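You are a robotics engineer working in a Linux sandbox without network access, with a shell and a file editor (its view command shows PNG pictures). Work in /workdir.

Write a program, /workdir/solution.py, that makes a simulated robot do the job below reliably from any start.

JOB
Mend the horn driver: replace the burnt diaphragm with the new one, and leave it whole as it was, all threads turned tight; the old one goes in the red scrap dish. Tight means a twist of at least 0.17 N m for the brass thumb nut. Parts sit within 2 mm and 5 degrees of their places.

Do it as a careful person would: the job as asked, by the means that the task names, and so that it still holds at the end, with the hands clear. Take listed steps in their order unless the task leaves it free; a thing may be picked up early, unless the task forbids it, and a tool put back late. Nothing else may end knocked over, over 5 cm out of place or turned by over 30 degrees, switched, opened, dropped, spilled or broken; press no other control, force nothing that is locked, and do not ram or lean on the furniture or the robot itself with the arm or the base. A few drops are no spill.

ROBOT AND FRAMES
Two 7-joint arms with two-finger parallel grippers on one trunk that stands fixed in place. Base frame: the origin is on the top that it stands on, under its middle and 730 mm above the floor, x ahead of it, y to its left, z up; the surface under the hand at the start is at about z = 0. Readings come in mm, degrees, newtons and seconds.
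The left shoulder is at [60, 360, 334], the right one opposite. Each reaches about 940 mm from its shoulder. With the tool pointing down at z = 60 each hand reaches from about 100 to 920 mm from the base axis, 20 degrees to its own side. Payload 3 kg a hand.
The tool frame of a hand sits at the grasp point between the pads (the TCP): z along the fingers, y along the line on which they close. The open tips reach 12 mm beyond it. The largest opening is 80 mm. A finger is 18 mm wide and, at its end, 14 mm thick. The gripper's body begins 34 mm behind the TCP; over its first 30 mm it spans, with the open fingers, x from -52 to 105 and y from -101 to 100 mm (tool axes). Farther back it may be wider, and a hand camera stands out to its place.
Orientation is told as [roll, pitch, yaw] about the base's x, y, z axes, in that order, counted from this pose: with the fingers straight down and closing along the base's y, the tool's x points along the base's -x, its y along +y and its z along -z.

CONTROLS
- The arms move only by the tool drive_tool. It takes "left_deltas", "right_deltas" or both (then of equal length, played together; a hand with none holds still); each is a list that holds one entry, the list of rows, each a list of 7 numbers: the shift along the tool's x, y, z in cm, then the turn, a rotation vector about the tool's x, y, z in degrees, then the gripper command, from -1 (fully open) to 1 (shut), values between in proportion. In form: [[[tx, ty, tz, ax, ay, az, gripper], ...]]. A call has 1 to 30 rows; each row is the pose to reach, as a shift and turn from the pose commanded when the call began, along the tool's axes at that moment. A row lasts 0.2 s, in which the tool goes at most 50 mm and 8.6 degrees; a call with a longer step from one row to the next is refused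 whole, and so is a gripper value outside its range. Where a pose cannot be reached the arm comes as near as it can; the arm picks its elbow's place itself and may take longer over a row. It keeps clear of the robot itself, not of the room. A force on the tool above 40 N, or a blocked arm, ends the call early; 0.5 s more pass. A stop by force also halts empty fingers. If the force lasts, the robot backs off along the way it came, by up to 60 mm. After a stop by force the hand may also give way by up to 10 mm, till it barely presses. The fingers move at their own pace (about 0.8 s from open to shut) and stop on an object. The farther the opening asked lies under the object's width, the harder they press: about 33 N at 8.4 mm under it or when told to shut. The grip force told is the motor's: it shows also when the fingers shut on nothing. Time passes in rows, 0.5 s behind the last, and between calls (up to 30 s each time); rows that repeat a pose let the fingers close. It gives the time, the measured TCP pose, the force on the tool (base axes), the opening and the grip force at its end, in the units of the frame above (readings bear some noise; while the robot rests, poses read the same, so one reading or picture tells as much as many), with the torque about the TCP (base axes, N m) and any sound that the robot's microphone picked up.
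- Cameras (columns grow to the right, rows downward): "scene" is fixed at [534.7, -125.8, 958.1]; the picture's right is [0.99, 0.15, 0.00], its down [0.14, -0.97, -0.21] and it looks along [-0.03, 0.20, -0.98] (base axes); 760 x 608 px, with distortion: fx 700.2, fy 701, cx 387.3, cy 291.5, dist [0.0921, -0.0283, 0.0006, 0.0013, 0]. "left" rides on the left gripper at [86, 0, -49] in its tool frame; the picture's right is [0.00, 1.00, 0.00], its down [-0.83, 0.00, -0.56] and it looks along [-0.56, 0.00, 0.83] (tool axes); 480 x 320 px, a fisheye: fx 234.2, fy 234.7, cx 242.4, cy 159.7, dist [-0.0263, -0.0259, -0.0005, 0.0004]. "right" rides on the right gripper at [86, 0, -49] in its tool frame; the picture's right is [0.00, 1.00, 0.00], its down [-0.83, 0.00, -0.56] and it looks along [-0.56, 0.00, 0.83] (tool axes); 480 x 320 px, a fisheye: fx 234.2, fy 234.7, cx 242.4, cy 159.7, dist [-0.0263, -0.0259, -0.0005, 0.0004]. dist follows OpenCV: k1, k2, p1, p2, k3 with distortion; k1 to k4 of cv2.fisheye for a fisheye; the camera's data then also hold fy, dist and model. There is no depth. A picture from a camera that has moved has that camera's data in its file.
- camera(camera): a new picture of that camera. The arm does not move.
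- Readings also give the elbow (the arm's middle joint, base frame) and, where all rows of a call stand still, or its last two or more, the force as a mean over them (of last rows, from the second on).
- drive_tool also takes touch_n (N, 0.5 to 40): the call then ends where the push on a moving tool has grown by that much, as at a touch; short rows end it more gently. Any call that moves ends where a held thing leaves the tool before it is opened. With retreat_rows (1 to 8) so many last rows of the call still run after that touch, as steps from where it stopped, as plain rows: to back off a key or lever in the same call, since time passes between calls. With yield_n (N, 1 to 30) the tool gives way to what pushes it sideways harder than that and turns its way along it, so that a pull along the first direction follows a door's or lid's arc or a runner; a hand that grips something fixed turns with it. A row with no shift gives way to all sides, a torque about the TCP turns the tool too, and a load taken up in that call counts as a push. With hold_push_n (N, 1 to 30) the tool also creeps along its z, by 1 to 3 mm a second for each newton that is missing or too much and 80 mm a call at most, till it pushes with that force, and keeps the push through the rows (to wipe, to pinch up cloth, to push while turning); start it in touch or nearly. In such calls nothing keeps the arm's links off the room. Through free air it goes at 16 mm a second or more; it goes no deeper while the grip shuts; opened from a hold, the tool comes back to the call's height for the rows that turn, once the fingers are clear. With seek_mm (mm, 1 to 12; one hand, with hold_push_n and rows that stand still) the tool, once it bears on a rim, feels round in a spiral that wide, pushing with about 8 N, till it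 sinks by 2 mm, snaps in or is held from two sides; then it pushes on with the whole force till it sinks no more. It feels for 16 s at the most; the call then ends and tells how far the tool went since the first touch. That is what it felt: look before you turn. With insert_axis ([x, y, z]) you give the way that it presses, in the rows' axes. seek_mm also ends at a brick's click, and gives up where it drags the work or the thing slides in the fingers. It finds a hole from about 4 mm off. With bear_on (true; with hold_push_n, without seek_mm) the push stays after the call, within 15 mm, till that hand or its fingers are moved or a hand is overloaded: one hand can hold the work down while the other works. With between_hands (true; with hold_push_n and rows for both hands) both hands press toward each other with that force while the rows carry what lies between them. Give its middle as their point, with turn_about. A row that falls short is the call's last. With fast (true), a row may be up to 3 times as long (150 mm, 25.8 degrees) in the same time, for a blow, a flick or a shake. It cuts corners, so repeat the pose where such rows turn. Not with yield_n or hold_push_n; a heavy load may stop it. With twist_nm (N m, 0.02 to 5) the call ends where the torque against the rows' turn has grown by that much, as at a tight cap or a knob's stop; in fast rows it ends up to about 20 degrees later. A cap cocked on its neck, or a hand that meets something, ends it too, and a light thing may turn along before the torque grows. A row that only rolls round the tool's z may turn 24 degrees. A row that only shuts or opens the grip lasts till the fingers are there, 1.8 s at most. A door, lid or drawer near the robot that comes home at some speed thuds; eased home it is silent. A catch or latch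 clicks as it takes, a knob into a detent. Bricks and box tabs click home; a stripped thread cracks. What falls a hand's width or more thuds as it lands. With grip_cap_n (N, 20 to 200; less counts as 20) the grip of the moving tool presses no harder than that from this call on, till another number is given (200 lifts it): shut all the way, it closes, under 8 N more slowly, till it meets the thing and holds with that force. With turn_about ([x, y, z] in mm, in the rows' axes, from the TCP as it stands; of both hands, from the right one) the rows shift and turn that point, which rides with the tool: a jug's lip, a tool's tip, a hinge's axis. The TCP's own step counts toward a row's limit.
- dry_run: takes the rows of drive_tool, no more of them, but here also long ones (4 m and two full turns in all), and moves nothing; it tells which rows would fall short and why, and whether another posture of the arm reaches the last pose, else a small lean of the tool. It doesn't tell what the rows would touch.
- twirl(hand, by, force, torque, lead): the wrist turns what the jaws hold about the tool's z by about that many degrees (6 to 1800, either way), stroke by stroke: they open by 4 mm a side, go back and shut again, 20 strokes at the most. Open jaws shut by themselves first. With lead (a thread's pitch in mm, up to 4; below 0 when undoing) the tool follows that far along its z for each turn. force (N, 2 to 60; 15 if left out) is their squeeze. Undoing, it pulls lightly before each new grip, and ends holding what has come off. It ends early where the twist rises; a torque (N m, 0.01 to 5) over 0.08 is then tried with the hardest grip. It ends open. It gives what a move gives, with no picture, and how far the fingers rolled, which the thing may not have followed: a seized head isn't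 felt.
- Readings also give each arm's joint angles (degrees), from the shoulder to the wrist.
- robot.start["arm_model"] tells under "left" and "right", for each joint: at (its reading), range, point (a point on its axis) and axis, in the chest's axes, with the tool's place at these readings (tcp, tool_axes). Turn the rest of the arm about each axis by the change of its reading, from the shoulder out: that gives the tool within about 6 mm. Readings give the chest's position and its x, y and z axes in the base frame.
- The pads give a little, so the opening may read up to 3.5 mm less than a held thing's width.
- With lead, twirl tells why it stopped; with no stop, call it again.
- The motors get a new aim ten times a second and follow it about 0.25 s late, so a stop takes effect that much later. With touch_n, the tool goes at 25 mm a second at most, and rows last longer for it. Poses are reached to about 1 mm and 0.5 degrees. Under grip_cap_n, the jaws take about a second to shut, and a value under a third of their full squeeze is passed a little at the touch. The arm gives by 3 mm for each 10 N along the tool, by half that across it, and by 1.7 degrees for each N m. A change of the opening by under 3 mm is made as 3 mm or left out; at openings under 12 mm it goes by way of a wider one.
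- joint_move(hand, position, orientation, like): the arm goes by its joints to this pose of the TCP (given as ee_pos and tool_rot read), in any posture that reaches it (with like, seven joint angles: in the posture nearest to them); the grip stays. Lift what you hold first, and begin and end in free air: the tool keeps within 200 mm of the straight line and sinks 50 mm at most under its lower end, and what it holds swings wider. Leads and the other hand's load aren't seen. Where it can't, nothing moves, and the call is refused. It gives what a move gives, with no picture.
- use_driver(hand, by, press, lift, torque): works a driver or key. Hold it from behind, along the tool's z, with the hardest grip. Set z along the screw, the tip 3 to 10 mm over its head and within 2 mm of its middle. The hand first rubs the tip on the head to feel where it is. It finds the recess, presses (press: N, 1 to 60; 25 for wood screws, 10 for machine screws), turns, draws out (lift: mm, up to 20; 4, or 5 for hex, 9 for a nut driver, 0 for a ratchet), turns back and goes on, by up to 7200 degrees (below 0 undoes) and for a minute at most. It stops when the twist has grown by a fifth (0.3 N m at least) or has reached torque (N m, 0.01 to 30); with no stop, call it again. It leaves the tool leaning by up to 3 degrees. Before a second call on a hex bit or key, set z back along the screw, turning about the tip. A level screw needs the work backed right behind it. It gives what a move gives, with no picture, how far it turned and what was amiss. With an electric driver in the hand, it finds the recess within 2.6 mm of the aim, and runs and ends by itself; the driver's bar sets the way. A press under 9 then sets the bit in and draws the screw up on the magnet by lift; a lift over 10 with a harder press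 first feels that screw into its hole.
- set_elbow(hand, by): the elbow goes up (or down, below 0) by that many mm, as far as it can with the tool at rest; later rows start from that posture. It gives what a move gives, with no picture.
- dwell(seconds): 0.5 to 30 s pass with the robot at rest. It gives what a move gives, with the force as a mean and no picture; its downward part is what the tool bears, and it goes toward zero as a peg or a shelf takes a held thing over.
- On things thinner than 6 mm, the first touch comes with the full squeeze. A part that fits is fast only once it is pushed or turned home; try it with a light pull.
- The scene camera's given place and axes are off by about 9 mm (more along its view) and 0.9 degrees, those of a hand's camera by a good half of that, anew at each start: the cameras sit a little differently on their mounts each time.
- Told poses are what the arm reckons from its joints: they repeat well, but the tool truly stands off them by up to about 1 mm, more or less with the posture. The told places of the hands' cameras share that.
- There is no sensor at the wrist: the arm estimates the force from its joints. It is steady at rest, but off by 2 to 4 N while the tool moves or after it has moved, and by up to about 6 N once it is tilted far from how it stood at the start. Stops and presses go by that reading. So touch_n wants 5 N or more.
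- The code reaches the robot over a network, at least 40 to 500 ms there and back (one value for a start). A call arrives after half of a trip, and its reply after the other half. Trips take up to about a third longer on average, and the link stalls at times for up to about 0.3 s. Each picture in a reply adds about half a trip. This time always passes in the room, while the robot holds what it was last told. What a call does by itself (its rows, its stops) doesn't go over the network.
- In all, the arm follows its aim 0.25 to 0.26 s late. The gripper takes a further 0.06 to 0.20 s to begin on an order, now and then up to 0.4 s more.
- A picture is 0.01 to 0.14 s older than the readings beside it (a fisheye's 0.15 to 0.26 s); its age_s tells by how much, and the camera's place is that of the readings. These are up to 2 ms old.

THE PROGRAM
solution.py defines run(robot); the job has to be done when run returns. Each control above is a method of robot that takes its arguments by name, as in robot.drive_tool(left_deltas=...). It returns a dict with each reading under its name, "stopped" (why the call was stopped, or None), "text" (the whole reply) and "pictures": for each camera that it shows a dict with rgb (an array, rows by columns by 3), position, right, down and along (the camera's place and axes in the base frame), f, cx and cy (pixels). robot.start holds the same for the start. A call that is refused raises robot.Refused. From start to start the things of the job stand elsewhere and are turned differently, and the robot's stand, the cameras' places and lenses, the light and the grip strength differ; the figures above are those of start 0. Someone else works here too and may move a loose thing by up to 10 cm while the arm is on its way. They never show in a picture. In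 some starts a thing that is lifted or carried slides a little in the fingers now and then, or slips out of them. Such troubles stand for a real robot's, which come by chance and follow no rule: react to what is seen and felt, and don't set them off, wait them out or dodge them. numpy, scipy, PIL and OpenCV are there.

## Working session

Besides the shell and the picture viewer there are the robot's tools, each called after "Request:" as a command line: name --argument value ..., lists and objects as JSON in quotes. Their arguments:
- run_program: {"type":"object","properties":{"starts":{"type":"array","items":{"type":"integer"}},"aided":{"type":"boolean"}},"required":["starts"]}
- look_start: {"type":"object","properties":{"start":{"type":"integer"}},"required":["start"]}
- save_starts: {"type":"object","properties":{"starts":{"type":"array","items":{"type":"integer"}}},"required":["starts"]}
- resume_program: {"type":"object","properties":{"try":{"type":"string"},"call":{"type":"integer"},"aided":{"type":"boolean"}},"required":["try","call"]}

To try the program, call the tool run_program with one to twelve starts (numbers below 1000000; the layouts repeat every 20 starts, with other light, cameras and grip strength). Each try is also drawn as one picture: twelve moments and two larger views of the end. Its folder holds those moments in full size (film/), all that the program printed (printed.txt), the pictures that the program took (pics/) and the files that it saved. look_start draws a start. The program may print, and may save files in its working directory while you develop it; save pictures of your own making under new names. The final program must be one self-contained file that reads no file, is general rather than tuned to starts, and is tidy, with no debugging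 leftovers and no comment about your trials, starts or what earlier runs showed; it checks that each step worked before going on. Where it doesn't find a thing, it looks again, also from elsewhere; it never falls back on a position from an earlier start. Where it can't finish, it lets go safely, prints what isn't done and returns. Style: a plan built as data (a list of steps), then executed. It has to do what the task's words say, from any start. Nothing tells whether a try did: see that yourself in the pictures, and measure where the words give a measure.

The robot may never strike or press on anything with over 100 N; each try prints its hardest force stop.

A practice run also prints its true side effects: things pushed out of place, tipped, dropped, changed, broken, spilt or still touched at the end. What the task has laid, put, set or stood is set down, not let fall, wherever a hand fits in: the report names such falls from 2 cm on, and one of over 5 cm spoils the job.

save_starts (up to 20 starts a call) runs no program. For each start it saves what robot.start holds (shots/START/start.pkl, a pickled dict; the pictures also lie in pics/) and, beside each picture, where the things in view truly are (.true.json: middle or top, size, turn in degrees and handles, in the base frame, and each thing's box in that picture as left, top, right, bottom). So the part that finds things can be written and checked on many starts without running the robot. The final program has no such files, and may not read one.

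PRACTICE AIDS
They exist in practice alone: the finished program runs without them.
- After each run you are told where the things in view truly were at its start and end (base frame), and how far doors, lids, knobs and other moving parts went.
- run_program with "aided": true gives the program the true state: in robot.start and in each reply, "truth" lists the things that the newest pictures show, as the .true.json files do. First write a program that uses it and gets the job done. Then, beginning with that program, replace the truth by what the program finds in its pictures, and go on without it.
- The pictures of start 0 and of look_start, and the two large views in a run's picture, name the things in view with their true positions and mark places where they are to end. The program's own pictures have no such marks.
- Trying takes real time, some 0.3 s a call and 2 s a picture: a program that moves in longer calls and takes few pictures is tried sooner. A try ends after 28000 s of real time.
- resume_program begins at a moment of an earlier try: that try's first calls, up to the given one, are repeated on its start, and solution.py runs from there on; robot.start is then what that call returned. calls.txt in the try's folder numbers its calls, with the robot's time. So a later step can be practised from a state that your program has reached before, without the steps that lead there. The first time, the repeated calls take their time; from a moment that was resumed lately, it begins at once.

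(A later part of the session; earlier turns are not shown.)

```bash
cd /workdir; sed -n 381,710p dev/p2_job.py
```

```text
        self.arm.jaws(0, grip_cap_n=LIGHT_GRIP)
        if not self.arm.holds(kind):
            raise Trouble(f"the fingers did not get hold of the {part.name}")
        self.note_hold(part)
        hand = self.arm.aim
        clear = 8 + (kind.entry_z - kind.seat_z if apart(hand, self.driver) < 60 else 0)
        if not self.move(hand + (0, 0, clear, 0, 0, 0), step=3, touch_n=15):
            self.move(hand, step=2, touch_n=10)
            self.held = None
            raise Trouble(f"the {part.name} is stuck")
        self.rise()

    def hand_for(self, pose):
        """The hand's pose that puts the held part at the pose."""
        axes = axes_of(pose) @ axes_of(self.hold).T
        hand = pose_of(pose[:3] - axes @ self.hold[:3], axes)
        return turned_to(hand, nearest_turn(hand[YAW], pose[YAW], 360))

    def placings(self, pose, spacing):
        """The hand's poses that put the held part there, turned by multiples of the spacing."""
        yaws = usable_yaws(pose, pose[YAW], spacing)
        return [self.hand_for(turned_to(pose, yaw)) for yaw in yaws]

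    def measure_slide(self):
        """See how far the held part has slid down between the fingers, and allow for it."""
        view, kind = self.snap(), self.held.kind
        view.load = None
        pinch = min(1.0, view.opening / (2 * kind.radius)) if kind.squash else 1.0
        holds = [self.hold - (0, 0, slide, 0, 0, 0) for slide in np.arange(0, 10, 0.5)]
        shares = [support([view], kind.shape, carried(view.hand, hold), 1.0, pinch)
                  for hold in holds]
        best = int(np.argmax(shares))
        if shares[best] > max(shares[:4]) + 0.15:
            self.hold = holds[best]

    def release(self, pose):
        """Draw the fingers off the part, and feel that it has not stayed on one of them."""
        part, self.held, hand = self.held, None, self.arm.aim
        part.pose, part.fallen, width = pose, False, 2 * part.kind.radius
        self.arm.jaws(width + 12)
        if self.clinging:
            self.move(pitched(hand - (0, 0, 4, 0, 0, 0), 12), step=1, touch_n=25)
        self.move(shifted(hand, z=24), step=8)
        self.arm.jaws(width - 12, grip_cap_n=LIGHT_GRIP)
        self.clinging = self.arm.holds(part.kind)
        if self.clinging:
            self.held = part
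            raise Trouble(f"the {part.name} clings to a finger")
        self.rise()

    def set_down(self, hand):
        """Lower the held part till it bears, about where the hand has that pose, and let go."""
        self.travel(hand + (0, 0, 12, 0, 0, 0))
        if self.move(hand - (0, 0, 6, 0, 0, 0), step=1, touch_n=6):
            raise Trouble(f"there is nothing under the {self.held.name}")
        self.release(carried(hand, self.hold))

    def lay_aside(self):
        """Set the held part on a bare place of the board, or else of the mat."""
        kind = self.held.kind
        for x, y in filter(None, (self.held.aside, *SPARE_PLACES)):
            spot = shifted(self.driver, x, y)
            ground, level = ("wood", BOARD_TOP) if over_board(self.driver, spot[:3]) else ("mat", 0)
            spot[Z] += level
            if all(apart(spot, other.pose) > kind.radius + other.kind.radius + 14
                   for other in self.lying()):
                hand = self.roomiest(self.placings(spot, 180), 2 * kind.radius + 12)
                view = self.look_before(hand)
                if all(is_bare(view, shifted(spot, x, y), ground, radius + 8)
                       for x, y, radius, _, _ in kind.solids):
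                    return self.set_down(hand)
        raise Trouble(f"there is no bare place for the {self.held.name}")

    # ------------------------------------------------------------ the steps

    def survey(self):
        """Move the left arm aside, find the driver, and calibrate the hand's camera on it."""
        rest = upright(LEFT_REST, LEFT_REST[Z], self.left.aim[YAW])
        self.left.move(upright(self.left.aim, rest[Z], rest[YAW]))
        self.left.move(rest)
        self.arm.jaws(80)
        self.move(upright(self.arm.aim, max(self.arm.aim[Z], SURVEY_Z), self.arm.aim[YAW]))
        scene = View(self.robot.camera(camera="scene")["pictures"]["scene"], self.scene_camera)
        ahead = [upright((x, y), 0, 0) for x, y in ((450, 0), (450, -250), (450, 200), (650, -100))]
        for place in spots([scene], MAGNET, ahead[0], 400, [0]) + ahead:
            view = self.look(upright(place, SURVEY_Z, heading_to(place)))
            pose = self.driver_in(view, place, 220)
            if pose is not None:
                break
        else:
            raise Trouble("the driver was not found")
        views = [self.look(pitched(shifted(upright(pose, z, heading_to(pose) + yaw), x=30), pitch))
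                 for yaw, z, pitch in CALIBRATION_VIEWS]
        fits = [(view, self.driver_in(view, pose, 50)) for view in views]
        fits = [(view, own) for view, own in fits if own is not None]
        if len(fits) < 3:
            raise Trouble("the driver could not be made out from enough sides")
        self.driver = calibrate(*zip(*fits))
        if support([view for view, _ in fits], WHOLE_DRIVER, self.driver) < SEEN:
            self.camera.mount = np.zeros(6)
            raise Trouble("the pictures of the driver do not agree")
        self.driver[YAW] = nearest_turn(self.driver[YAW], heading_to(self.driver), 180)
        self.tall = tall_things(views, self.driver)
        for part in self.parts.values():
            if not part.shiny:
                part.pose = shifted(self.driver, x=part.seat_x,
                                    z=COVER_TOP if part.kind is NUT else part.kind.seat_z)

    def driver_in(self, view, place, radius):
        """The whole driver as one picture shows it near the place, or None."""
        for spot in spots([view], MAGNET, place, radius, [place[Z]]) + [place]:
            pose = fit_turn([view], WHOLE_DRIVER, spot, 25, 15)
            if support([view], WHOLE_DRIVER, pose) > SEEN and abs(pose[Z]) < 30:
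                return pose
        return None

    def unscrew(self, nut):
        """Turn the nut off its thread and lift it."""
        views = self.find(nut)
        if not self.is_seated(nut):
            return
        self.reach_for(nut, views)
        start, sweep = heading_to(nut.pose) + WRIST_TURNS[0], np.ptp(WRIST_TURNS)
        top = self.seat_of(nut)[Z] + NUT.grip_z
        needed = int(np.ceil(360 * THREAD_TURNS / sweep))
        for count in range(1, needed + 5):
            rise = np.clip(top - self.arm.aim[Z], 0, THREAD_PITCH * sweep / 360)
            self.arm.stroke(start, sweep, rise, HARD_GRIP if count == 1 else LIGHT_GRIP)
            if not self.arm.holds(NUT):
                raise Trouble(f"the fingers lost the {nut.name}")
            if count >= needed:
                hand = self.arm.aim
                if self.arm.move(shifted(hand, z=6), step=1, touch_n=8):
                    self.held, self.hold = nut, upright((0, 0), -NUT.grip_z, 0)
                    self.move(shifted(hand, z=16), step=3)
                    return
                self.arm.move(hand)
        raise Trouble(f"the {nut.name} does not come off")

    def park(self, part):
        """Lay the part on the board."""
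        if self.held is not part:
            self.take(part, self.find(part))
        self.lay_aside()

    def scrap(self, part):
        """Lay the part in the scrap dish."""
        self.find_dish()
        if self.held is not part:
            views = self.find(part)
            if self.in_dish(part) and not part.fallen:
                return
            self.take(part, views)
        middle = shifted(self.dish, z=DISH_FLOOR)
        middle[YAW] = nearest_turn(middle[YAW], self.driver[YAW], 180)
        hand = self.roomiest(self.placings(middle, 30), 2 * part.kind.radius + 12)
        if coloured([self.look_before(hand)], middle, "dish", 0, 0, 36) < 0.7:
            raise Trouble("the scrap dish is no longer where it was")
        self.set_down(hand)
        self.find(part)
        if not self.in_dish(part):
            raise Trouble(f"the {part.name} is not in the dish")

    def in_dish(self, part):
        inside = np.abs(to_local(self.dish, part.pose[:3])[:2]) < np.array(DISH_HALF) - 15
        return inside.all() and part.pose[Z] < DISH_RIM

    def seat(self, part):
        """Put the part in its place in the driver."""
        if self.held is part:
            self.lay_aside()
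        views = self.find(part)
        if self.is_seated(part) and not part.fallen:
            return
        self.take(part, views)
        if tilt_of(self.hold) > FLAT:
            self.lay_aside()
            self.take(part, self.find(part))
        self.find_driver()
        self.measure_slide()
        seat = self.seat_of(part)
        hand = self.placings(seat, 180)[0]
        above = hand + (0, 0, part.kind.entry_z - part.kind.seat_z + 4, 0, 0, 0)
        self.travel(above + (0, 0, 8, 0, 0, 0))
        if self.move(above, step=1.5, touch_n=6):
            self.arm.settle(above)
            self.move(hand - (0, 0, 4, 0, 0, 0), step=1.2, touch_n=6)
        if self.arm.pose[Z] > hand[Z] + 1.5:
            self.arm.seek()
            self.check_held()
        if self.arm.pose[Z] > hand[Z] + 2.5:
            raise Trouble(f"the {part.name} does not go into its place")
        self.release(seat)
        self.find(part)
        if not self.is_seated(part):
            raise Trouble(f"the {part.name} does not sit in its place")

    def centre(self, part):
        """Nudge a part that has play into the middle of its seat, by two pinches crosswise."""
        self.seat(part)
        seat, width = self.seat_of(part), 2 * part.kind.radius
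        if apart(part.pose, seat) < 1.0:
            return
        for yaw in usable_yaws(seat, seat[YAW] + 45, 90)[:2]:
            hand = shifted(turned_to(seat, yaw), z=part.kind.grip_z + 1.5)
            self.arm.asked_opening = width + 12
            self.travel(hand)
            self.arm.settle(hand)
            self.arm.jaws(width - 3, grip_cap_n=LIGHT_GRIP)
            self.arm.jaws(width + 12)
        self.find(part)
        if not self.is_seated(part) or apart(part.pose, self.seat_of(part)) > 1.5:
            raise Trouble(f"the {part.name} lies off the middle")

    def tighten(self, nut):
        """Run the nut down its thread, then turn it with a hard grip till it bears the twist."""
        views = self.find(nut)
        if not self.is_seated(nut):
            self.seat(nut)
            views = self.find(nut)
        self.reach_for(nut, views)
        start, sweep = heading_to(nut.pose) + WRIST_TURNS[1], np.ptp(WRIST_TURNS)
        bottom = self.driver[Z] + COVER_TOP + NUT.grip_z
        needed = int(np.ceil(360 * THREAD_TURNS / sweep))
        for count in range(1, needed + 4):
            sink = np.clip(self.arm.aim[Z] - bottom, 0, THREAD_PITCH * sweep / 360)
            self.arm.stroke(start, -sweep, -sink, LIGHT_GRIP)
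            if not self.arm.holds(NUT):
                raise Trouble(f"the fingers lost the {nut.name}")
            if count >= needed and self.bears_twist():
                break
        else:
            raise Trouble(f"the {nut.name} does not get tight")
        nut.pose[Z] = self.driver[Z] + COVER_TOP
        self.find(nut)
        if not self.is_seated(nut) or nut.pose[Z] > self.driver[Z] + COVER_TOP + 2:
            raise Trouble(f"the {nut.name} is not down on the cover")

    def bears_twist(self):
        """Turn the nut hard, then twice measure the twist that falls away as the jaws open."""
        start = heading_to(self.arm.aim) + 30
        self.arm.stroke(start, -45, 0.0, HARD_GRIP, pace=4)
        twists = []
        for count in range(10):
            self.arm.stroke(start - 7 * count, -12, 0.0, HARD_GRIP, pace=3)
            loaded = self.arm.read("torque")[Z]
            self.arm.jaws(2 * NUT.radius + 10)
            twists.append(loaded - self.arm.read("torque")[Z])
            if sum(twist > TIGHT_TWIST for twist in twists) == 2:
                return True
        return False

    def inspect(self, scrap):
        """See that the driver is whole and the scrap still in its dish, and lift the hand clear."""
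        self.scrap(scrap)
        if support(self.find_driver(), WHOLE_DRIVER, self.driver) < SEEN:
            raise Trouble("the driver does not look whole")
        self.travel(upright(self.driver, SURVEY_Z, self.driver[YAW]))

    def recover(self):
        """After trouble: open the fingers unless they carry something, and go up."""
        self.arm.aim = self.arm.pose
        if self.held is None:
            self.arm.jaws(max(self.arm.asked_opening, self.arm.read("opening") + 12))
        self.rise()

    def let_go(self):
        """Leave the hand empty and clear of things."""
        try:
            self.recover()
            if self.held is not None:
                self.lay_aside()
        except (Trouble, self.robot.Refused):
            if self.held is not None:
                self.arm.move(upright(self.arm.aim, 10, self.arm.aim[YAW]), step=2, touch_n=6)
                self.arm.jaws(80)
                self.arm.move(raised(self.arm.aim, CARRY_Z), step=15)


PLAN = (
    (Job.survey,),
    (Job.unscrew, "near nut"), (Job.park, "near nut"),
    (Job.unscrew, "far nut"), (Job.park, "far nut"),
    (Job.park, "cover"),
    (Job.park, "felt pad"),
    (Job.scrap, "burnt diaphragm"),
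    (Job.seat, "new diaphragm"),
    (Job.seat, "felt pad"), (Job.centre, "felt pad"),
    (Job.seat, "cover"),
    (Job.seat, "near nut"), (Job.tighten, "near nut"),
    (Job.seat, "far nut"), (Job.tighten, "far nut"),
    (Job.inspect, "burnt diaphragm"),
)
TRIES = 5


def described(step):
    return " ".join((step[0].__name__, *step[1:]))


def carry_out(job, step):
    """Do one step, trying again after trouble; tell whether it got done."""
    action, *names = step
    for attempt in range(TRIES):
        try:
            if attempt:
                job.recover()
            action(job, *(job.parts[name] for name in names))
            return True
        except (Trouble, job.robot.Refused) as trouble:
            print(f"{described(step)}: {trouble}")
    return False


def run(robot):
    job = Job(robot)
    for number, step in enumerate(PLAN):
        if not carry_out(job, step):
            job.let_go()
            print("Not done:", ", ".join(described(rest) for rest in PLAN[number:]))
            return
    print("The horn driver is mended.")
```

```bash
cd /workdir; cat dev/rec.py; cat dev/t32.py; cat dev/ed.py; cat dev/pk.py; cat dev/t10.py; cat dev/moved.py; cat dev/base.py; head -20 dev/e4.py
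```

```text
# ======== development recorder (not part of the program)
import pickle as _pickle, time as _time, sys as _sys, traceback as _tb
_LOG = open('log.txt', 'w'); _T0 = _time.time()
def _log(*a): print(*a, file=_LOG, flush=True)
def _r(p): return None if p is None else np.round(np.asarray(p, float), 1).tolist()
class _Rec:
    def __init__(s, robot):
        s.r = robot; s.start = robot.start; s.Refused = robot.Refused; s.n = 0; s.k = 0; s.last = robot.start; s.truth = robot.start.get('truth') or []
        if 'right_opening' not in s.start: s.start = s.last = robot.dwell(seconds=0.5)
        s.f = open('snaps.pk', 'wb'); s.job = None
    def who(s):
        f = _sys._getframe(2); names = []
        while f and f.f_code.co_name not in ('carry_out', 'run', '_run0'):
            if f.f_code.co_name not in ('<genexpr>', '<listcomp>', 'drive', 'call', 'wrapped'): names.append(f.f_code.co_name)
            f = f.f_back
        return '>'.join(names[::-1])
    def drive_tool(s, **kw):
        s.n += 1; h = 'left' if 'left_deltas' in kw else 'right'; w = s.who()
        try: l = s.last = s.r.drive_tool(**kw)
        except s.Refused as e:
            _log(s.n, w, 'REFUSED', e); raise
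        rows = kw[h + '_deltas'][0]
        _log(s.n, 't', l['clock'], w, len(rows), {k: v for k, v in kw.items() if 'deltas' not in k} or '', l[h + '_ee_pos'], l[h + '_tool_rot'], 'F', l[h + '_wrist_force'], 'T', l[h + '_torque'], 'op', l[h + '_opening'], l[h + '_finger_force'], 'j', [round(l[h + '_joint angles'][i]) for i in (2, 3, 6)], ('STOP ' + str(l['stopped'])) if l['stopped'] else '', ('SOUND ' + str(l['sound'])) if l.get('sound') else '')
        return l
    def camera(s, **kw):
        s.n += 1; w = s.who(); r = s.r.camera(**kw); s.truth = r.get('truth') or []
        j = s.job
        _pickle.dump(dict(k=s.k, call=s.n, tag=w, cam=kw['camera'], pic=r['pictures'][kw['camera']], truth=r.get('truth'), read={k: v for k, v in s.last.items() if k not in ('pictures', 'truth', 'text')},
                          mount=None if j is None else j.camera.mount.copy(), driver=None if j is None or j.driver is None else j.driver.copy(),
                          held=None if j is None or j.held is None else (j.held.name, j.hold.copy()), parts=None if j is None else {n: None if p.pose is None else p.pose.copy() for n, p in j.parts.items()}), s.f); s.f.flush()
        _log(s.n, 'PIC', s.k, w); s.k += 1
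        return r
    def __getattr__(s, name):
        def call(**kw):
            s.n += 1; l = s.last = getattr(s.r, name)(**kw)
            _log(s.n, 't', l.get('clock'), name, kw, l.get('right_ee_pos'), 'F', l.get('right_wrist_force'), 'T', l.get('right_torque'), 'op', l.get('right_opening'), l.get('stopped'))
            return l
        return call
_NAMES = {'near nut': 'thumb nut', 'far nut': 'thumb nut', 'cover': 'driver cover', 'felt pad': 'felt pad', 'burnt diaphragm': 'burnt dia', 'new diaphragm': 'new dia'}
def _true(job, name, near):
    c = [t for t in job.robot.truth if name in t['name'] and 'centre' in t]
    if not c or near is None: return None
    return min(c, key=lambda t: np.linalg.norm(np.array(t['centre'][:2]) - near[:2]))
def _cmp(job, part, pose, tag):
    t = _true(job, _NAMES[part.name], pose)
    mid = to_base(pose, (0, 0, part.kind.height / 2))
    _log('   ', tag, part.name, _r(pose), *(('| err', _r(mid - t['centre']), 'true', t['centre'], 'yaw', t.get('yaw'), 'tilt', t.get('tilt')) if t else ()))
def _wrap(name, after):
    old = getattr(Job, name)
    def wrapped(self, *a, **k):
        self.robot.job = self
        out = old(self, *a, **k)
        try: after(self, *a)
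        except Exception: _log(_tb.format_exc())
        return out
    wrapped.__name__ = name
    setattr(Job, name, wrapped)
def _drv(job, *a):
    t = _true(job, 'magnet', job.driver); _log('    DRIVER', _r(job.driver), t and (t['centre'], t.get('yaw')), 'mount', _r(job.camera.mount))
def _dish(job):
    t = _true(job, 'dish', job.dish); _log('    DISH', _r(job.dish), t and (t['centre'], t.get('yaw')))
_find0 = Job.find
def _find(self, part):
    views = _find0(self, part)
    if part.name == 'felt pad' and apart(part.pose, self.driver) < 6: _log('    PADOFF', _r(part.pose[:2] - self.driver[:2])); _drv(self)
    _cmp(self, part, part.pose, 'FOUND s=%.2f c=%.2f' % (support(views, self.shape_at(part, part.pose), part.pose), coloured(views, part.pose, *part.kind.shape.patches[0][:4])))
    return views
Job.find = _find
_wrap('reach_for', lambda j, p, *a: _cmp(j, p, p.pose, 'REACHED'))
_wrap('measure_slide', lambda j: (_log('    HOLD', _r(j.hold)), _cmp(j, j.held, carried(j.arm.pose, j.hold), 'HELD')))
_wrap('find_driver', _drv); _wrap('find_dish', _dish); _wrap('snap', lambda j: None)
_carry0 = carry_out
def carry_out(job, step):
    job.robot.job = job
    _log('=====', described(step), 'real', round(_time.time() - _T0))
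    ok = _carry0(job, step)
    if step[0].__name__ == 'survey' and ok: _drv(job)
    return ok
_print0 = print
def print(*a, **k):
    _print0(*a, **k)
    if 'file' not in k: _print0('!!!!!', *a, file=_LOG, flush=True)
_run0 = run
def run(robot):
    try: _run0(_Rec(robot))
    except Exception: _log(_tb.format_exc()); raise
import pk,glob,os,pickle,numpy as np,cv2
import prog as G
np.set_printoptions(precision=2,suppress=True,linewidth=170)
def tones(pic):
    rgb=cv2.GaussianBlur(pic['rgb'].astype(np.float32),(0,0),0.6); r,g,b=np.log(rgb+5).transpose(2,0,1)
    return np.dstack([r-g,g-b,np.log(rgb.mean(2)+5)])
def greenest(t):
    some=t[::3,::3].reshape(-1,3); lit=some[(some[:,1]>0)&(some[:,2]>3.3)]
    m=np.median(lit[lit[:,0]<np.percentile(lit[:,0],15)],axis=0)
    for w in (.1,.07,.07):
        a=np.linalg.norm(some[:,:2]-m[:2],axis=1)<w; m=np.median(some[a],axis=0)
    return m,a.mean()
items=[]
for r in sorted(glob.glob('../runs/0[01]*/snaps.pk')):
    f=open(r,'rb'); a=pickle.load(f); b=pickle.load(f)
    if a['cam']=='scene': items+= [(r[8:19],'scene',a['pic']),(r[8:19],'right',b['pic'])]
for r in sorted(glob.glob('../shots/*/start.pkl')):
    s=pickle.load(open(r,'rb')); items+=[(r[9:-10],c,p) for c,p in s['pictures'].items()]
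R={}
for n,c,p in items:
    t=tones(p); m,a=greenest(t); cam=G.Camera(); cam.balance(t); R.setdefault(c,[]).append(np.r_[m,a])
    if np.linalg.norm(cam.mat[:2]-m[:2])>0.02: print(n,c,m,round(a,2),cam.mat)
for c in R: A=np.array(R[c]); print(c,len(A),A.mean(0),A.std(0),A.min(0),A.max(0))
class F:
    def __init__(s,p): s.p=p; s.t=open(p).read()
    def sub(s,a,b):
        assert s.t.count(a)==1,(s.t.count(a),a); s.t=s.t.replace(a,b)
    def save(s): open(s.p,'w').write(s.t)
import pickle, numpy as np, cv2
def load(run):
    out=[]
    with open('/workdir/runs/%s/snaps.pk'%run,'rb') as f:
        while True:
            try: out.append(pickle.load(f))
            except EOFError: return out
def bgr(s): return np.ascontiguousarray(s['pic']['rgb'][...,::-1])
def tru(s,names=('diaph','nut','cover','pad')):
    return [(t['name'],t['centre'],t.get('yaw'),t.get('tilt')) for t in s['truth'] or [] if 'centre' in t and any(n in t['name'] for n in names)]
def show(run,ks,cols=3,scale=1.0,out='/workdir/pics/s.png'):
    S=load(run); ims=[]
    for k in ks:
        im=bgr(S[k]).copy(); im=cv2.resize(im,(int(480*scale),int(320*scale)),interpolation=cv2.INTER_CUBIC); cv2.putText(im,'%d t=%s'%(k,S[k]['read'].get('clock')),(5,18),0,.55,(0,255,255),2); ims.append(im)
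    while len(ims)%cols: ims.append(ims[0]*0)
    cv2.imwrite(out,np.vstack([np.hstack(ims[i:i+cols]) for i in range(0,len(ims),cols)]))
    return S
if __name__=='__main__':
    import sys
    ks=[int(a) for a in sys.argv[2:]]; S=show(sys.argv[1],ks)
    for k in ks: print(k,S[k]['tag'],tru(S[k]))
import pk,cv2,numpy as np,sys
import prog as G
def views(run):
    S=pk.load(run); cam=G.Camera(); out={}
    for s in S:
        if s['cam']!='right': continue
        r=s['read']; cam.mount=s['mount'] if s['mount'] is not None else np.zeros(6)
        hand=G.pose_of(r['right_ee_pos'],G.Rotation.from_euler('xyz',r['right_tool_rot'],degrees=True).as_matrix())
        kinds={'near nut':G.NUT,'far nut':G.NUT,'cover':G.COVER,'felt pad':G.PAD,'burnt diaphragm':G.DIAPHRAGM,'new diaphragm':G.DIAPHRAGM}
        load=None if s['held'] is None else (kinds[s['held'][0]],G.carried(hand,s['held'][1]))
        out[s['k']]=G.View(s['pic'],cam,hand,r['right_opening'],load)
    return S,out
if __name__=='__main__':
    for n in range(20,32):
        S,V=views('008_start%d'%n); res=[]
        for s in S:
            if 'lay_aside' in s['tag'] and s['k']<23:
                v=V[s['k']]; spot=G.upright(v.hand,9,45); pts=G.to_base(spot,G.disc(36,0))[None]; t=G.sample(v.tones,v.project(pts))[v.sees(pts)]
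                res.append((s['k'],s['held'][0][:3],round(float(G.coloured([v],spot,'wood',0,0,36)),2),round(v.sees(pts).mean(),2),np.median(t,0).round(2).tolist()))
        print(n,[r for i,r in enumerate(res) if i<2 or r[1]=='cov'])
    pk.show('008_start24',[18,20,21,22,23,25])
import pk,numpy as np,sys
for run in sys.argv[1:]:
    S=pk.load(run); last={}; ev=[]
    for s in S:
        held=s['held'][0] if s['held'] else ''
        for t in s['truth'] or []:
            n=t['name']
            if 'centre' not in t or 'nut' in n: continue
            c=np.array(t['centre'])
            if n in last and np.linalg.norm(c-last[n][0])>6 and c[2]<100 and last[n][0][2]<100 and abs(c[2]-last[n][0][2])<25:
                ev.append((s['k'],n,last[n][0].tolist(),c.tolist()))
            last[n]=(c,s['k'])
    nd=[(t['centre'],t.get('tilt')) for s in S for t in s['truth'] or [] if t['name']=='new diaphragm'][:1]
    print(run,nd,ev)
import numpy as np, cv2, pickle, time, os
from scipy.spatial.transform import Rotation as Rot
DOWN=np.diag([-1.,1.,-1.])
T0=time.time()
LOG=open('log.txt','w')
def log(*a): print(*a,file=LOG,flush=True)
def rot(r,p,y): return Rot.from_euler('xyz',[r,p,y],degrees=True).as_matrix()@DOWN
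class Arm:
    def __init__(s,robot,side):
        s.r=robot; s.side=side; s.last=robot.start
        if 'right_opening' not in s.last: s.last=robot.dwell(seconds=0.5)
        s.grip=-1 if s.opening>78 else (1 if s.last[side+'_finger_force']>5 else 1-s.opening/40)
        s.sync()
    def sync(s): s.cp,s.cR=s.pos,s.R
    @property
    def pos(s): return np.array(s.last[s.side+'_ee_pos'],float)
    @property
    def R(s): return rot(*s.last[s.side+'_tool_rot'])
    @property
    def yaw(s): return s.last[s.side+'_tool_rot'][2]
    @property
    def opening(s): return s.last[s.side+'_opening']
    def show(s,tag):
        l=s.last;h=s.side
        log(tag,'t',l['clock'],'rt',round(time.time()-T0),l[h+'_ee_pos'],'err',np.round(s.pos-s.cp,1),l[h+'_tool_rot'],'F',l[h+'_wrist_force'],'T',l[h+'_torque'],'op',l[h+'_opening'],l[h+'_finger_force'],'j7',l[h+'_joint angles'][-1],l['stopped'] or '',l.get('sound',''))
    def rows(s,rows,**kw):
        rows=[list(map(float,x)) for x in rows]
        s.last=s.r.drive_tool(**{s.side+'_deltas':[rows]},**kw)
        s.grip=rows[-1][6]
        if s.last['stopped'] or 'hold_push_n' in kw or 'yield_n' in kw: s.sync()
        else:
            s.cp=s.cp+s.cR@np.array(rows[-1][:3])*10; s.cR=s.cR@Rot.from_rotvec(rows[-1][3:6],degrees=True).as_matrix()
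        return s.last
    def jaws(s,opening,**kw):
        return s.rows([[0]*6+[float(np.clip(1-opening/40,-1,1))]],**kw)
    def go(s,p=None,R=None,opening=None,step=30.,turn=8.,hold=0,**kw):
        if opening is not None: s.grip=float(np.clip(1-opening/40,-1,1))
        p=s.cp if p is None else np.array(p,float)
        R=s.cR if R is None else (rot(0,0,R) if np.isscalar(R) else R)
        while True:
            d=s.cR.T@(p-s.cp); w=Rot.from_matrix(s.cR.T@R).as_rotvec(degrees=True)
            n=max(1,int(np.ceil(max(np.linalg.norm(d)/step,np.linalg.norm(w)/turn))))
            m=min(n,30-hold)
            rows=[[*(d*k/n/10),*(w*k/n),s.grip] for k in range(1,m+1)]
            rows+= [rows[-1]]*hold
            s.rows(rows,**kw)
            if m==n or s.last['stopped']: return s.last
    def roll(s,deg,dz=0,step=23.5,**kw):
        n=int(np.ceil(abs(deg)/step))
        return s.rows([[0,0,dz*k/n/10,0,0,deg*k/n,s.grip] for k in range(1,n+1)],**kw)
    def call(s,name,**kw):
        s.last=getattr(s.r,name)(**kw)
        if name!='dwell': s.sync()
        return s.last
SAVED=[]
def snap(arm,tag,cam=None):
    cam=cam or arm.side
    r=arm.r.camera(camera=cam)
    SAVED.append(dict(tag=tag,cam=cam,pic=r['pictures'][cam],truth=r.get('truth'),read={k:v for k,v in arm.last.items() if k not in('pictures','truth','text')}))
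    pickle.dump(SAVED,open('snaps.pkl','wb'))
    return r
def truth(r,names=('diaph','nut','cover','pad','felt','dish')):
    for t in r.get('truth',[]):
        if any(n in t['name'] for n in names) and 'centre' in t: log('    T',t['name'],t['centre'],t.get('size'),t.get('yaw'),t.get('tilt'),t.get('foot_top_z'))
def tfind(r,name,near):
    c=[np.array(t['centre']) for t in r['truth'] if name in t['name'] and 'centre' in t]
    return min(c,key=lambda p:np.linalg.norm(p[:2]-near[:2]))
U=np.array([.7071,.7071,0]); V=np.array([-.7071,.7071,0]); Z=np.array([0,0,1.])
def tget(r,name,near=None):
    c=[t for t in r['truth'] if name in t['name'] and 'centre' in t]
    if near is None: return c[0]
    return min(c,key=lambda t:np.linalg.norm(np.array(t['centre'][:2])-near[:2]))
def cen(r,name,near=None): return np.array(tget(r,name,near)['centre'])
def at(p,z): return np.array([p[0],p[1],z])
def view(A,p,top,tag,yaw=45,h=55,ahead=30,**kw):
    d=np.array([np.cos(np.radians(yaw)),np.sin(np.radians(yaw)),0])
    A.go(at(p,top+h)+ahead*d,yaw,hold=1,**kw); return snap(A,tag)
def down(A,z,tag,f=6):
    A.go(at(A.cp,z+4),step=8); A.go(at(A.cp,z-4),step=1,touch_n=f); A.show(tag+' down exp %.1f'%z)
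def stroke(A,deg,dz,first=False):
    rows=[]
    n=int(np.ceil(abs(deg)/23.5))
    if not first:
        rows+=[[0,0,0,0,0,0,0.15]]+[[0,0,0,0,0,-deg*k/n,0.15] for k in range(1,n+1)]+[[0,0,0,0,0,-deg,1]]
    a0=0 if first else -deg
    rows+=[[0,0,dz*k/n/10,0,0,a0+deg*k/n,1] for k in range(1,n+1)]
    A.rows(rows,grip_cap_n=22)
```

```bash
cd /workdir/runs; for n in 41 43 44 45 46 47 48 49 50 52 53 55; do echo "## $n"; grep -n '!!!!!\|PADOFF' 012_start$n/log.txt | cut -c1-140; done; cd ../dev; python moved.py 012_start45 012_start46 012_start52 012_start43
```

```text
## 41
124:    PADOFF [0.1, -0.5]
204:!!!!! seat new diaphragm: the new diaphragm was not found
218:!!!!! seat new diaphragm: the new diaphragm was not found
247:!!!!! seat new diaphragm: the new diaphragm was not found
261:!!!!! seat new diaphragm: the new diaphragm was not found
290:!!!!! seat new diaphragm: the new diaphragm was not found
292:!!!!! Not done: seat new diaphragm, seat felt pad, centre felt pad, seat cover, seat near nut, tighten near nut, seat far nut, tighten f
## 43
121:    PADOFF [0.2, -0.4]
262:    PADOFF [1.1, -0.0]
270:    PADOFF [0.9, 0.0]
307:!!!!! seat cover: the hand did not get where it was sent
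472:!!!!! The horn driver is mended.
## 44
46:!!!!! park near nut: the near nut slipped out of the fingers
100:!!!!! park far nut: the far nut slipped out of the fingers
159:    PADOFF [0.4, -0.5]
294:!!!!! seat felt pad: the felt pad does not go into its place
343:    PADOFF [0.6, 0.3]
351:    PADOFF [0.6, 0.3]
555:!!!!! The horn driver is mended.
## 45
125:    PADOFF [-0.1, -0.1]
272:    PADOFF [0.5, -0.5]
280:    PADOFF [0.5, -0.5]
292:!!!!! seat cover: the cover is no longer where it was
526:!!!!! The horn driver is mended.
## 46
83:!!!!! park far nut: the far nut slipped out of the fingers
143:    PADOFF [0.3, -0.5]
160:!!!!! park felt pad: the felt pad slipped out of the fingers
310:    PADOFF [0.3, -1.0]
318:    PADOFF [0.5, -1.0]
336:    PADOFF [0.7, -0.4]
348:!!!!! seat cover: the cover is no longer where it was
561:!!!!! The horn driver is mended.
## 47
122:    PADOFF [0.3, -0.3]
299:    PADOFF [0.7, -0.0]
307:    PADOFF [0.8, -0.0]
520:!!!!! The horn driver is mended.
## 48
44:!!!!! park near nut: the near nut slipped out of the fingers
126:!!!!! park cover: the cover slipped out of the fingers
157:    PADOFF [0.2, -0.4]
297:    PADOFF [0.9, -0.3]
305:    PADOFF [0.9, -0.2]
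339:!!!!! seat cover: the cover does not go into its place
559:!!!!! The horn driver is mended.
## 49
123:    PADOFF [-0.3, -0.3]
267:    PADOFF [0.6, -0.2]
275:    PADOFF [0.2, -0.2]
489:!!!!! The horn driver is mended.
## 50
59:!!!!! park near nut: there is no bare place for the near nut
74:!!!!! park near nut: there is no bare place for the near nut
89:!!!!! park near nut: there is no bare place for the near nut
104:!!!!! park near nut: there is no bare place for the near nut
119:!!!!! park near nut: there is no bare place for the near nut
140:!!!!! Not done: park near nut, unscrew far nut, park far nut, park cover, park felt pad, scrap burnt diaphragm, seat new diaphragm, seat
## 52
124:    PADOFF [-0.3, -0.6]
245:!!!!! seat felt pad: the felt pad slipped out of the fingers
285:    PADOFF [0.9, -0.8]
293:    PADOFF [1.1, -0.8]
311:    PADOFF [0.2, -0.8]
440:!!!!! seat far nut: the far nut is no longer where it was
560:!!!!! The horn driver is mended.
## 53
45:!!!!! park near nut: the near nut slipped out of the fingers
64:!!!!! park near nut: the near nut slipped out of the fingers
82:!!!!! park near nut: the near nut slipped out of the fingers
180:    PADOFF [0.2, -0.3]
195:!!!!! park felt pad: the felt pad slipped out of the fingers
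336:    PADOFF [0.9, 0.6]
344:    PADOFF [0.9, 0.5]
363:    PADOFF [0.2, -0.1]
441:!!!!! seat near nut: the near nut does not sit in its place
480:!!!!! seat near nut: the near nut does not sit in its place
519:!!!!! seat near nut: the near nut does not sit in its place
559:!!!!! seat near nut: the near nut does not sit in its place
599:!!!!! seat near nut: the near nut does not sit in its place
601:!!!!! Not done: seat near nut, tighten near nut, seat far nut, tighten far nut, inspect burnt diaphragm
## 55
122:    PADOFF [0.0, -0.4]
266:    PADOFF [-0.3, 0.1]
274:    PADOFF [-0.2, -0.1]
443:!!!!! tighten far nut: row 19 steps farther than a row can; nothing moved
497:!!!!! The horn driver is mended.
012_start45 [([627.0, 35.0, 10.0], 7)] [(55, 'driver cover', [287.0, -52.0, 21.0], [269.0, -127.0, 21.0])]
012_start46 [([618.0, 13.0, 9.0], 0)] [(64, 'driver cover', [287.0, -51.0, 21.0], [327.0, -114.0, 21.0])]
012_start52 [([593.0, 3.0, 13.0], 26)] []
012_start43 [([582.0, 19.0, 18.0], 0)] []
```

```bash
cd /workdir/runs; grep -n -B8 -A4 'REFUSED' 012_start55/log.txt | cut -c1-260; echo; grep -n -B10 -A3 'did not get where' 012_start43/log.txt | cut -c1-260
```

```text
434-364 t 895.5 tighten>reach_for>travel>move>move 3  [442.8, 35.3, 135.2] [-0.2, 0.2, 44.1] F [0.7, 3.4, 2.0] T [-0.26, 0.13, -0.11] op 51.2 0.1 j [17, 127, 9]  
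435-365 t 896.9 tighten>reach_for>travel>move>move 3 {'touch_n': 10} [443.4, 35.8, 127.6] [-0.2, 0.1, 44.1] F [-0.8, 1.4, 2.2] T [-0.14, -0.11, -0.03] op 40.0 0.0 j [17, 127, 9]  
436-366 PIC 84 tighten>reach_for>snap
437-367 t 899.6 tighten>reach_for>move>move 7 {'touch_n': 8} [443.1, 36.1, 105.5] [-0.1, 0.1, 44.1] F [0.2, 0.7, 1.3] T [-0.19, 0.03, -0.14] op 40.0 0.0 j [16, 127, 10]  
438-368 t 901.7 tighten>reach_for>move>move 6 {'touch_n': 6} [443.2, 36.1, 99.7] [-0.2, 0.1, 44.1] F [-0.1, 2.7, 1.2] T [-0.34, 0.05, -0.14] op 40.0 0.1 j [16, 127, 10]  
439-369 t 902.9 tighten>reach_for>settle>move 2  [443.2, 36.1, 99.8] [-0.2, 0.1, 44.1] F [0.0, 2.7, 1.3] T [-0.33, 0.06, -0.11] op 40.0 0.0 j [16, 127, 10]  
440-370 t 904.2 tighten>reach_for>settle>move 2  [443.6, 34.7, 99.9] [-0.2, 0.1, 44.1] F [0.7, 1.5, 1.5] T [-0.11, 0.07, -0.03] op 40.0 0.1 j [16, 127, 10]  
441-    REACHED far nut [443.1, 35.7, 85.4, 44.3, 0.0, 0.0] | err [0.1, 0.7, 0.4] true [443.0, 35.0, 92.0] yaw -62.0 tilt 0
442:371 tighten>stroke REFUSED row 19 steps farther than a row can; nothing moved
443-!!!!! tighten far nut: row 19 steps farther than a row can; nothing moved
444-372 t 905.8 recover>jaws 1  [443.6, 34.7, 99.8] [-0.2, 0.1, 44.1] F [0.8, 1.5, 1.5] T [-0.11, 0.09, -0.04] op 52.0 0.1 j [16, 127, 10]  
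445-373 t 907.4 recover>rise>move>move 4  [443.1, 34.7, 134.8] [-0.1, 0.1, 44.1] F [0.7, 2.1, 2.1] T [-0.19, 0.13, -0.04] op 52.0 0.1 j [17, 127, 9]  
446-374 t 911.7 tighten>_find>find>search>views_of>look>travel>move>move 17  [414.0, 43.7, 134.8] [-0.2, 0.0, 164.7] F [-0.1, 1.8, 2.3] T [-0.22, 0.04, -0.06] op 80.0 0.0 j [38, 130, -101]  

297-248 t 600.3 seat>travel>move>move 2  [417.9, 7.1, 135.1] [0.6, 0.4, 44.9] F [0.0, -0.6, -2.1] T [0.17, 0.17, -0.01] op 53.6 21.2 j [24, 135, 7]  
298-249 t 602.0 seat>travel>move>move 4 {'touch_n': 10} [417.2, 6.9, 122.6] [0.6, 0.4, 44.9] F [-0.8, -1.9, -0.2] T [0.2, -0.02, 0.03] op 53.6 20.8 j [23, 135, 8]  
299-250 t 604.2 seat>move>move 7 {'touch_n': 6} [417.8, 6.8, 114.5] [0.6, 0.4, 44.9] F [-0.3, -1.0, 0.2] T [0.24, -0.04, 0.16] op 53.6 21.3 j [22, 135, 9]  
300-251 t 606.7 seat>move>move 20 {'touch_n': 6} [417.7, 7.2, 108.1] [0.6, 0.4, 44.9] F [-2.5, -0.4, 0.6] T [0.05, -0.3, 0.03] op 53.6 20.9 j [22, 134, 9] STOP stopped in row 8 (right hand): the force on the tool changed by as much as was asked; the commanded 
301-252 t 626.3 seat>seek 2 {'hold_push_n': 8, 'seek_mm': 4} [412.8, 6.2, 73.2] [0.0, 0.5, 45.0] F [3.3, -11.3, 6.7] T [0.22, 0.08, -0.09] op 53.6 21.3 j [19, 134, 13]  
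302-253 t 628.0 seat>release>jaws 1  [412.5, 6.0, 73.1] [0.0, 0.5, 45.0] F [0.2, -1.6, -1.5] T [0.23, -0.11, -0.05] op 65.7 0.1 j [19, 134, 13]  
303-254 t 629.7 seat>release>move>move 4  [411.2, 9.4, 93.4] [0.0, 0.5, 45.0] F [-1.5, 1.0, -1.8] T [-0.22, -0.15, -0.09] op 65.7 0.1 j [20, 135, 12]  
304-255 t 631.6 seat>release>jaws 1 {'grip_cap_n': 21.0} [411.1, 9.4, 93.7] [0.0, 0.5, 45.4] F [0.7, -0.2, -1.0] T [0.04, -0.02, -0.09] op 41.6 0.1 j [20, 135, 11]  
305-256 t 633.2 seat>release>rise>move>move 4  [410.9, 9.8, 132.1] [0.0, 0.5, 45.4] F [-0.3, -1.8, -0.1] T [0.29, -0.08, -0.19] op 41.6 0.0 j [23, 135, 8]  
306-257 t 637.5 seat>_find>find>search>views_of>look>travel>move>move 17  [386.2, 17.6, 132.3] [0.0, 0.0, 165.5] F [1.0, -1.8, 0.1] T [0.19, 0.06, -0.02] op 79.6 0.0 j [42, 137, -102]  
307:!!!!! seat cover: the hand did not get where it was sent
308-258 t 638.6 recover>jaws 1  [386.2, 17.6, 132.4] [0.0, 0.0, 165.4] F [1.0, -1.8, 0.1] T [0.19, 0.05, -0.02] op 79.6 0.0 j [42, 137, -102]  
309-259 t 639.8 recover>rise>move>move 2  [386.3, 17.6, 134.1] [0.0, 0.0, 165.4] F [0.7, -0.9, -0.2] T [0.11, -0.01, -0.05] op 79.6 0.0 j [43, 137, -102]  
310-260 t 641.1 seat>_find>find>search>views_of>look>travel>move>move 2  [388.2, 14.1, 134.2] [0.0, 0.0, 164.9] F [-0.4, 0.0, 0.3] T [-0.1, -0.1, -0.12] op 79.6 0.0 j [42, 137, -102]  
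```

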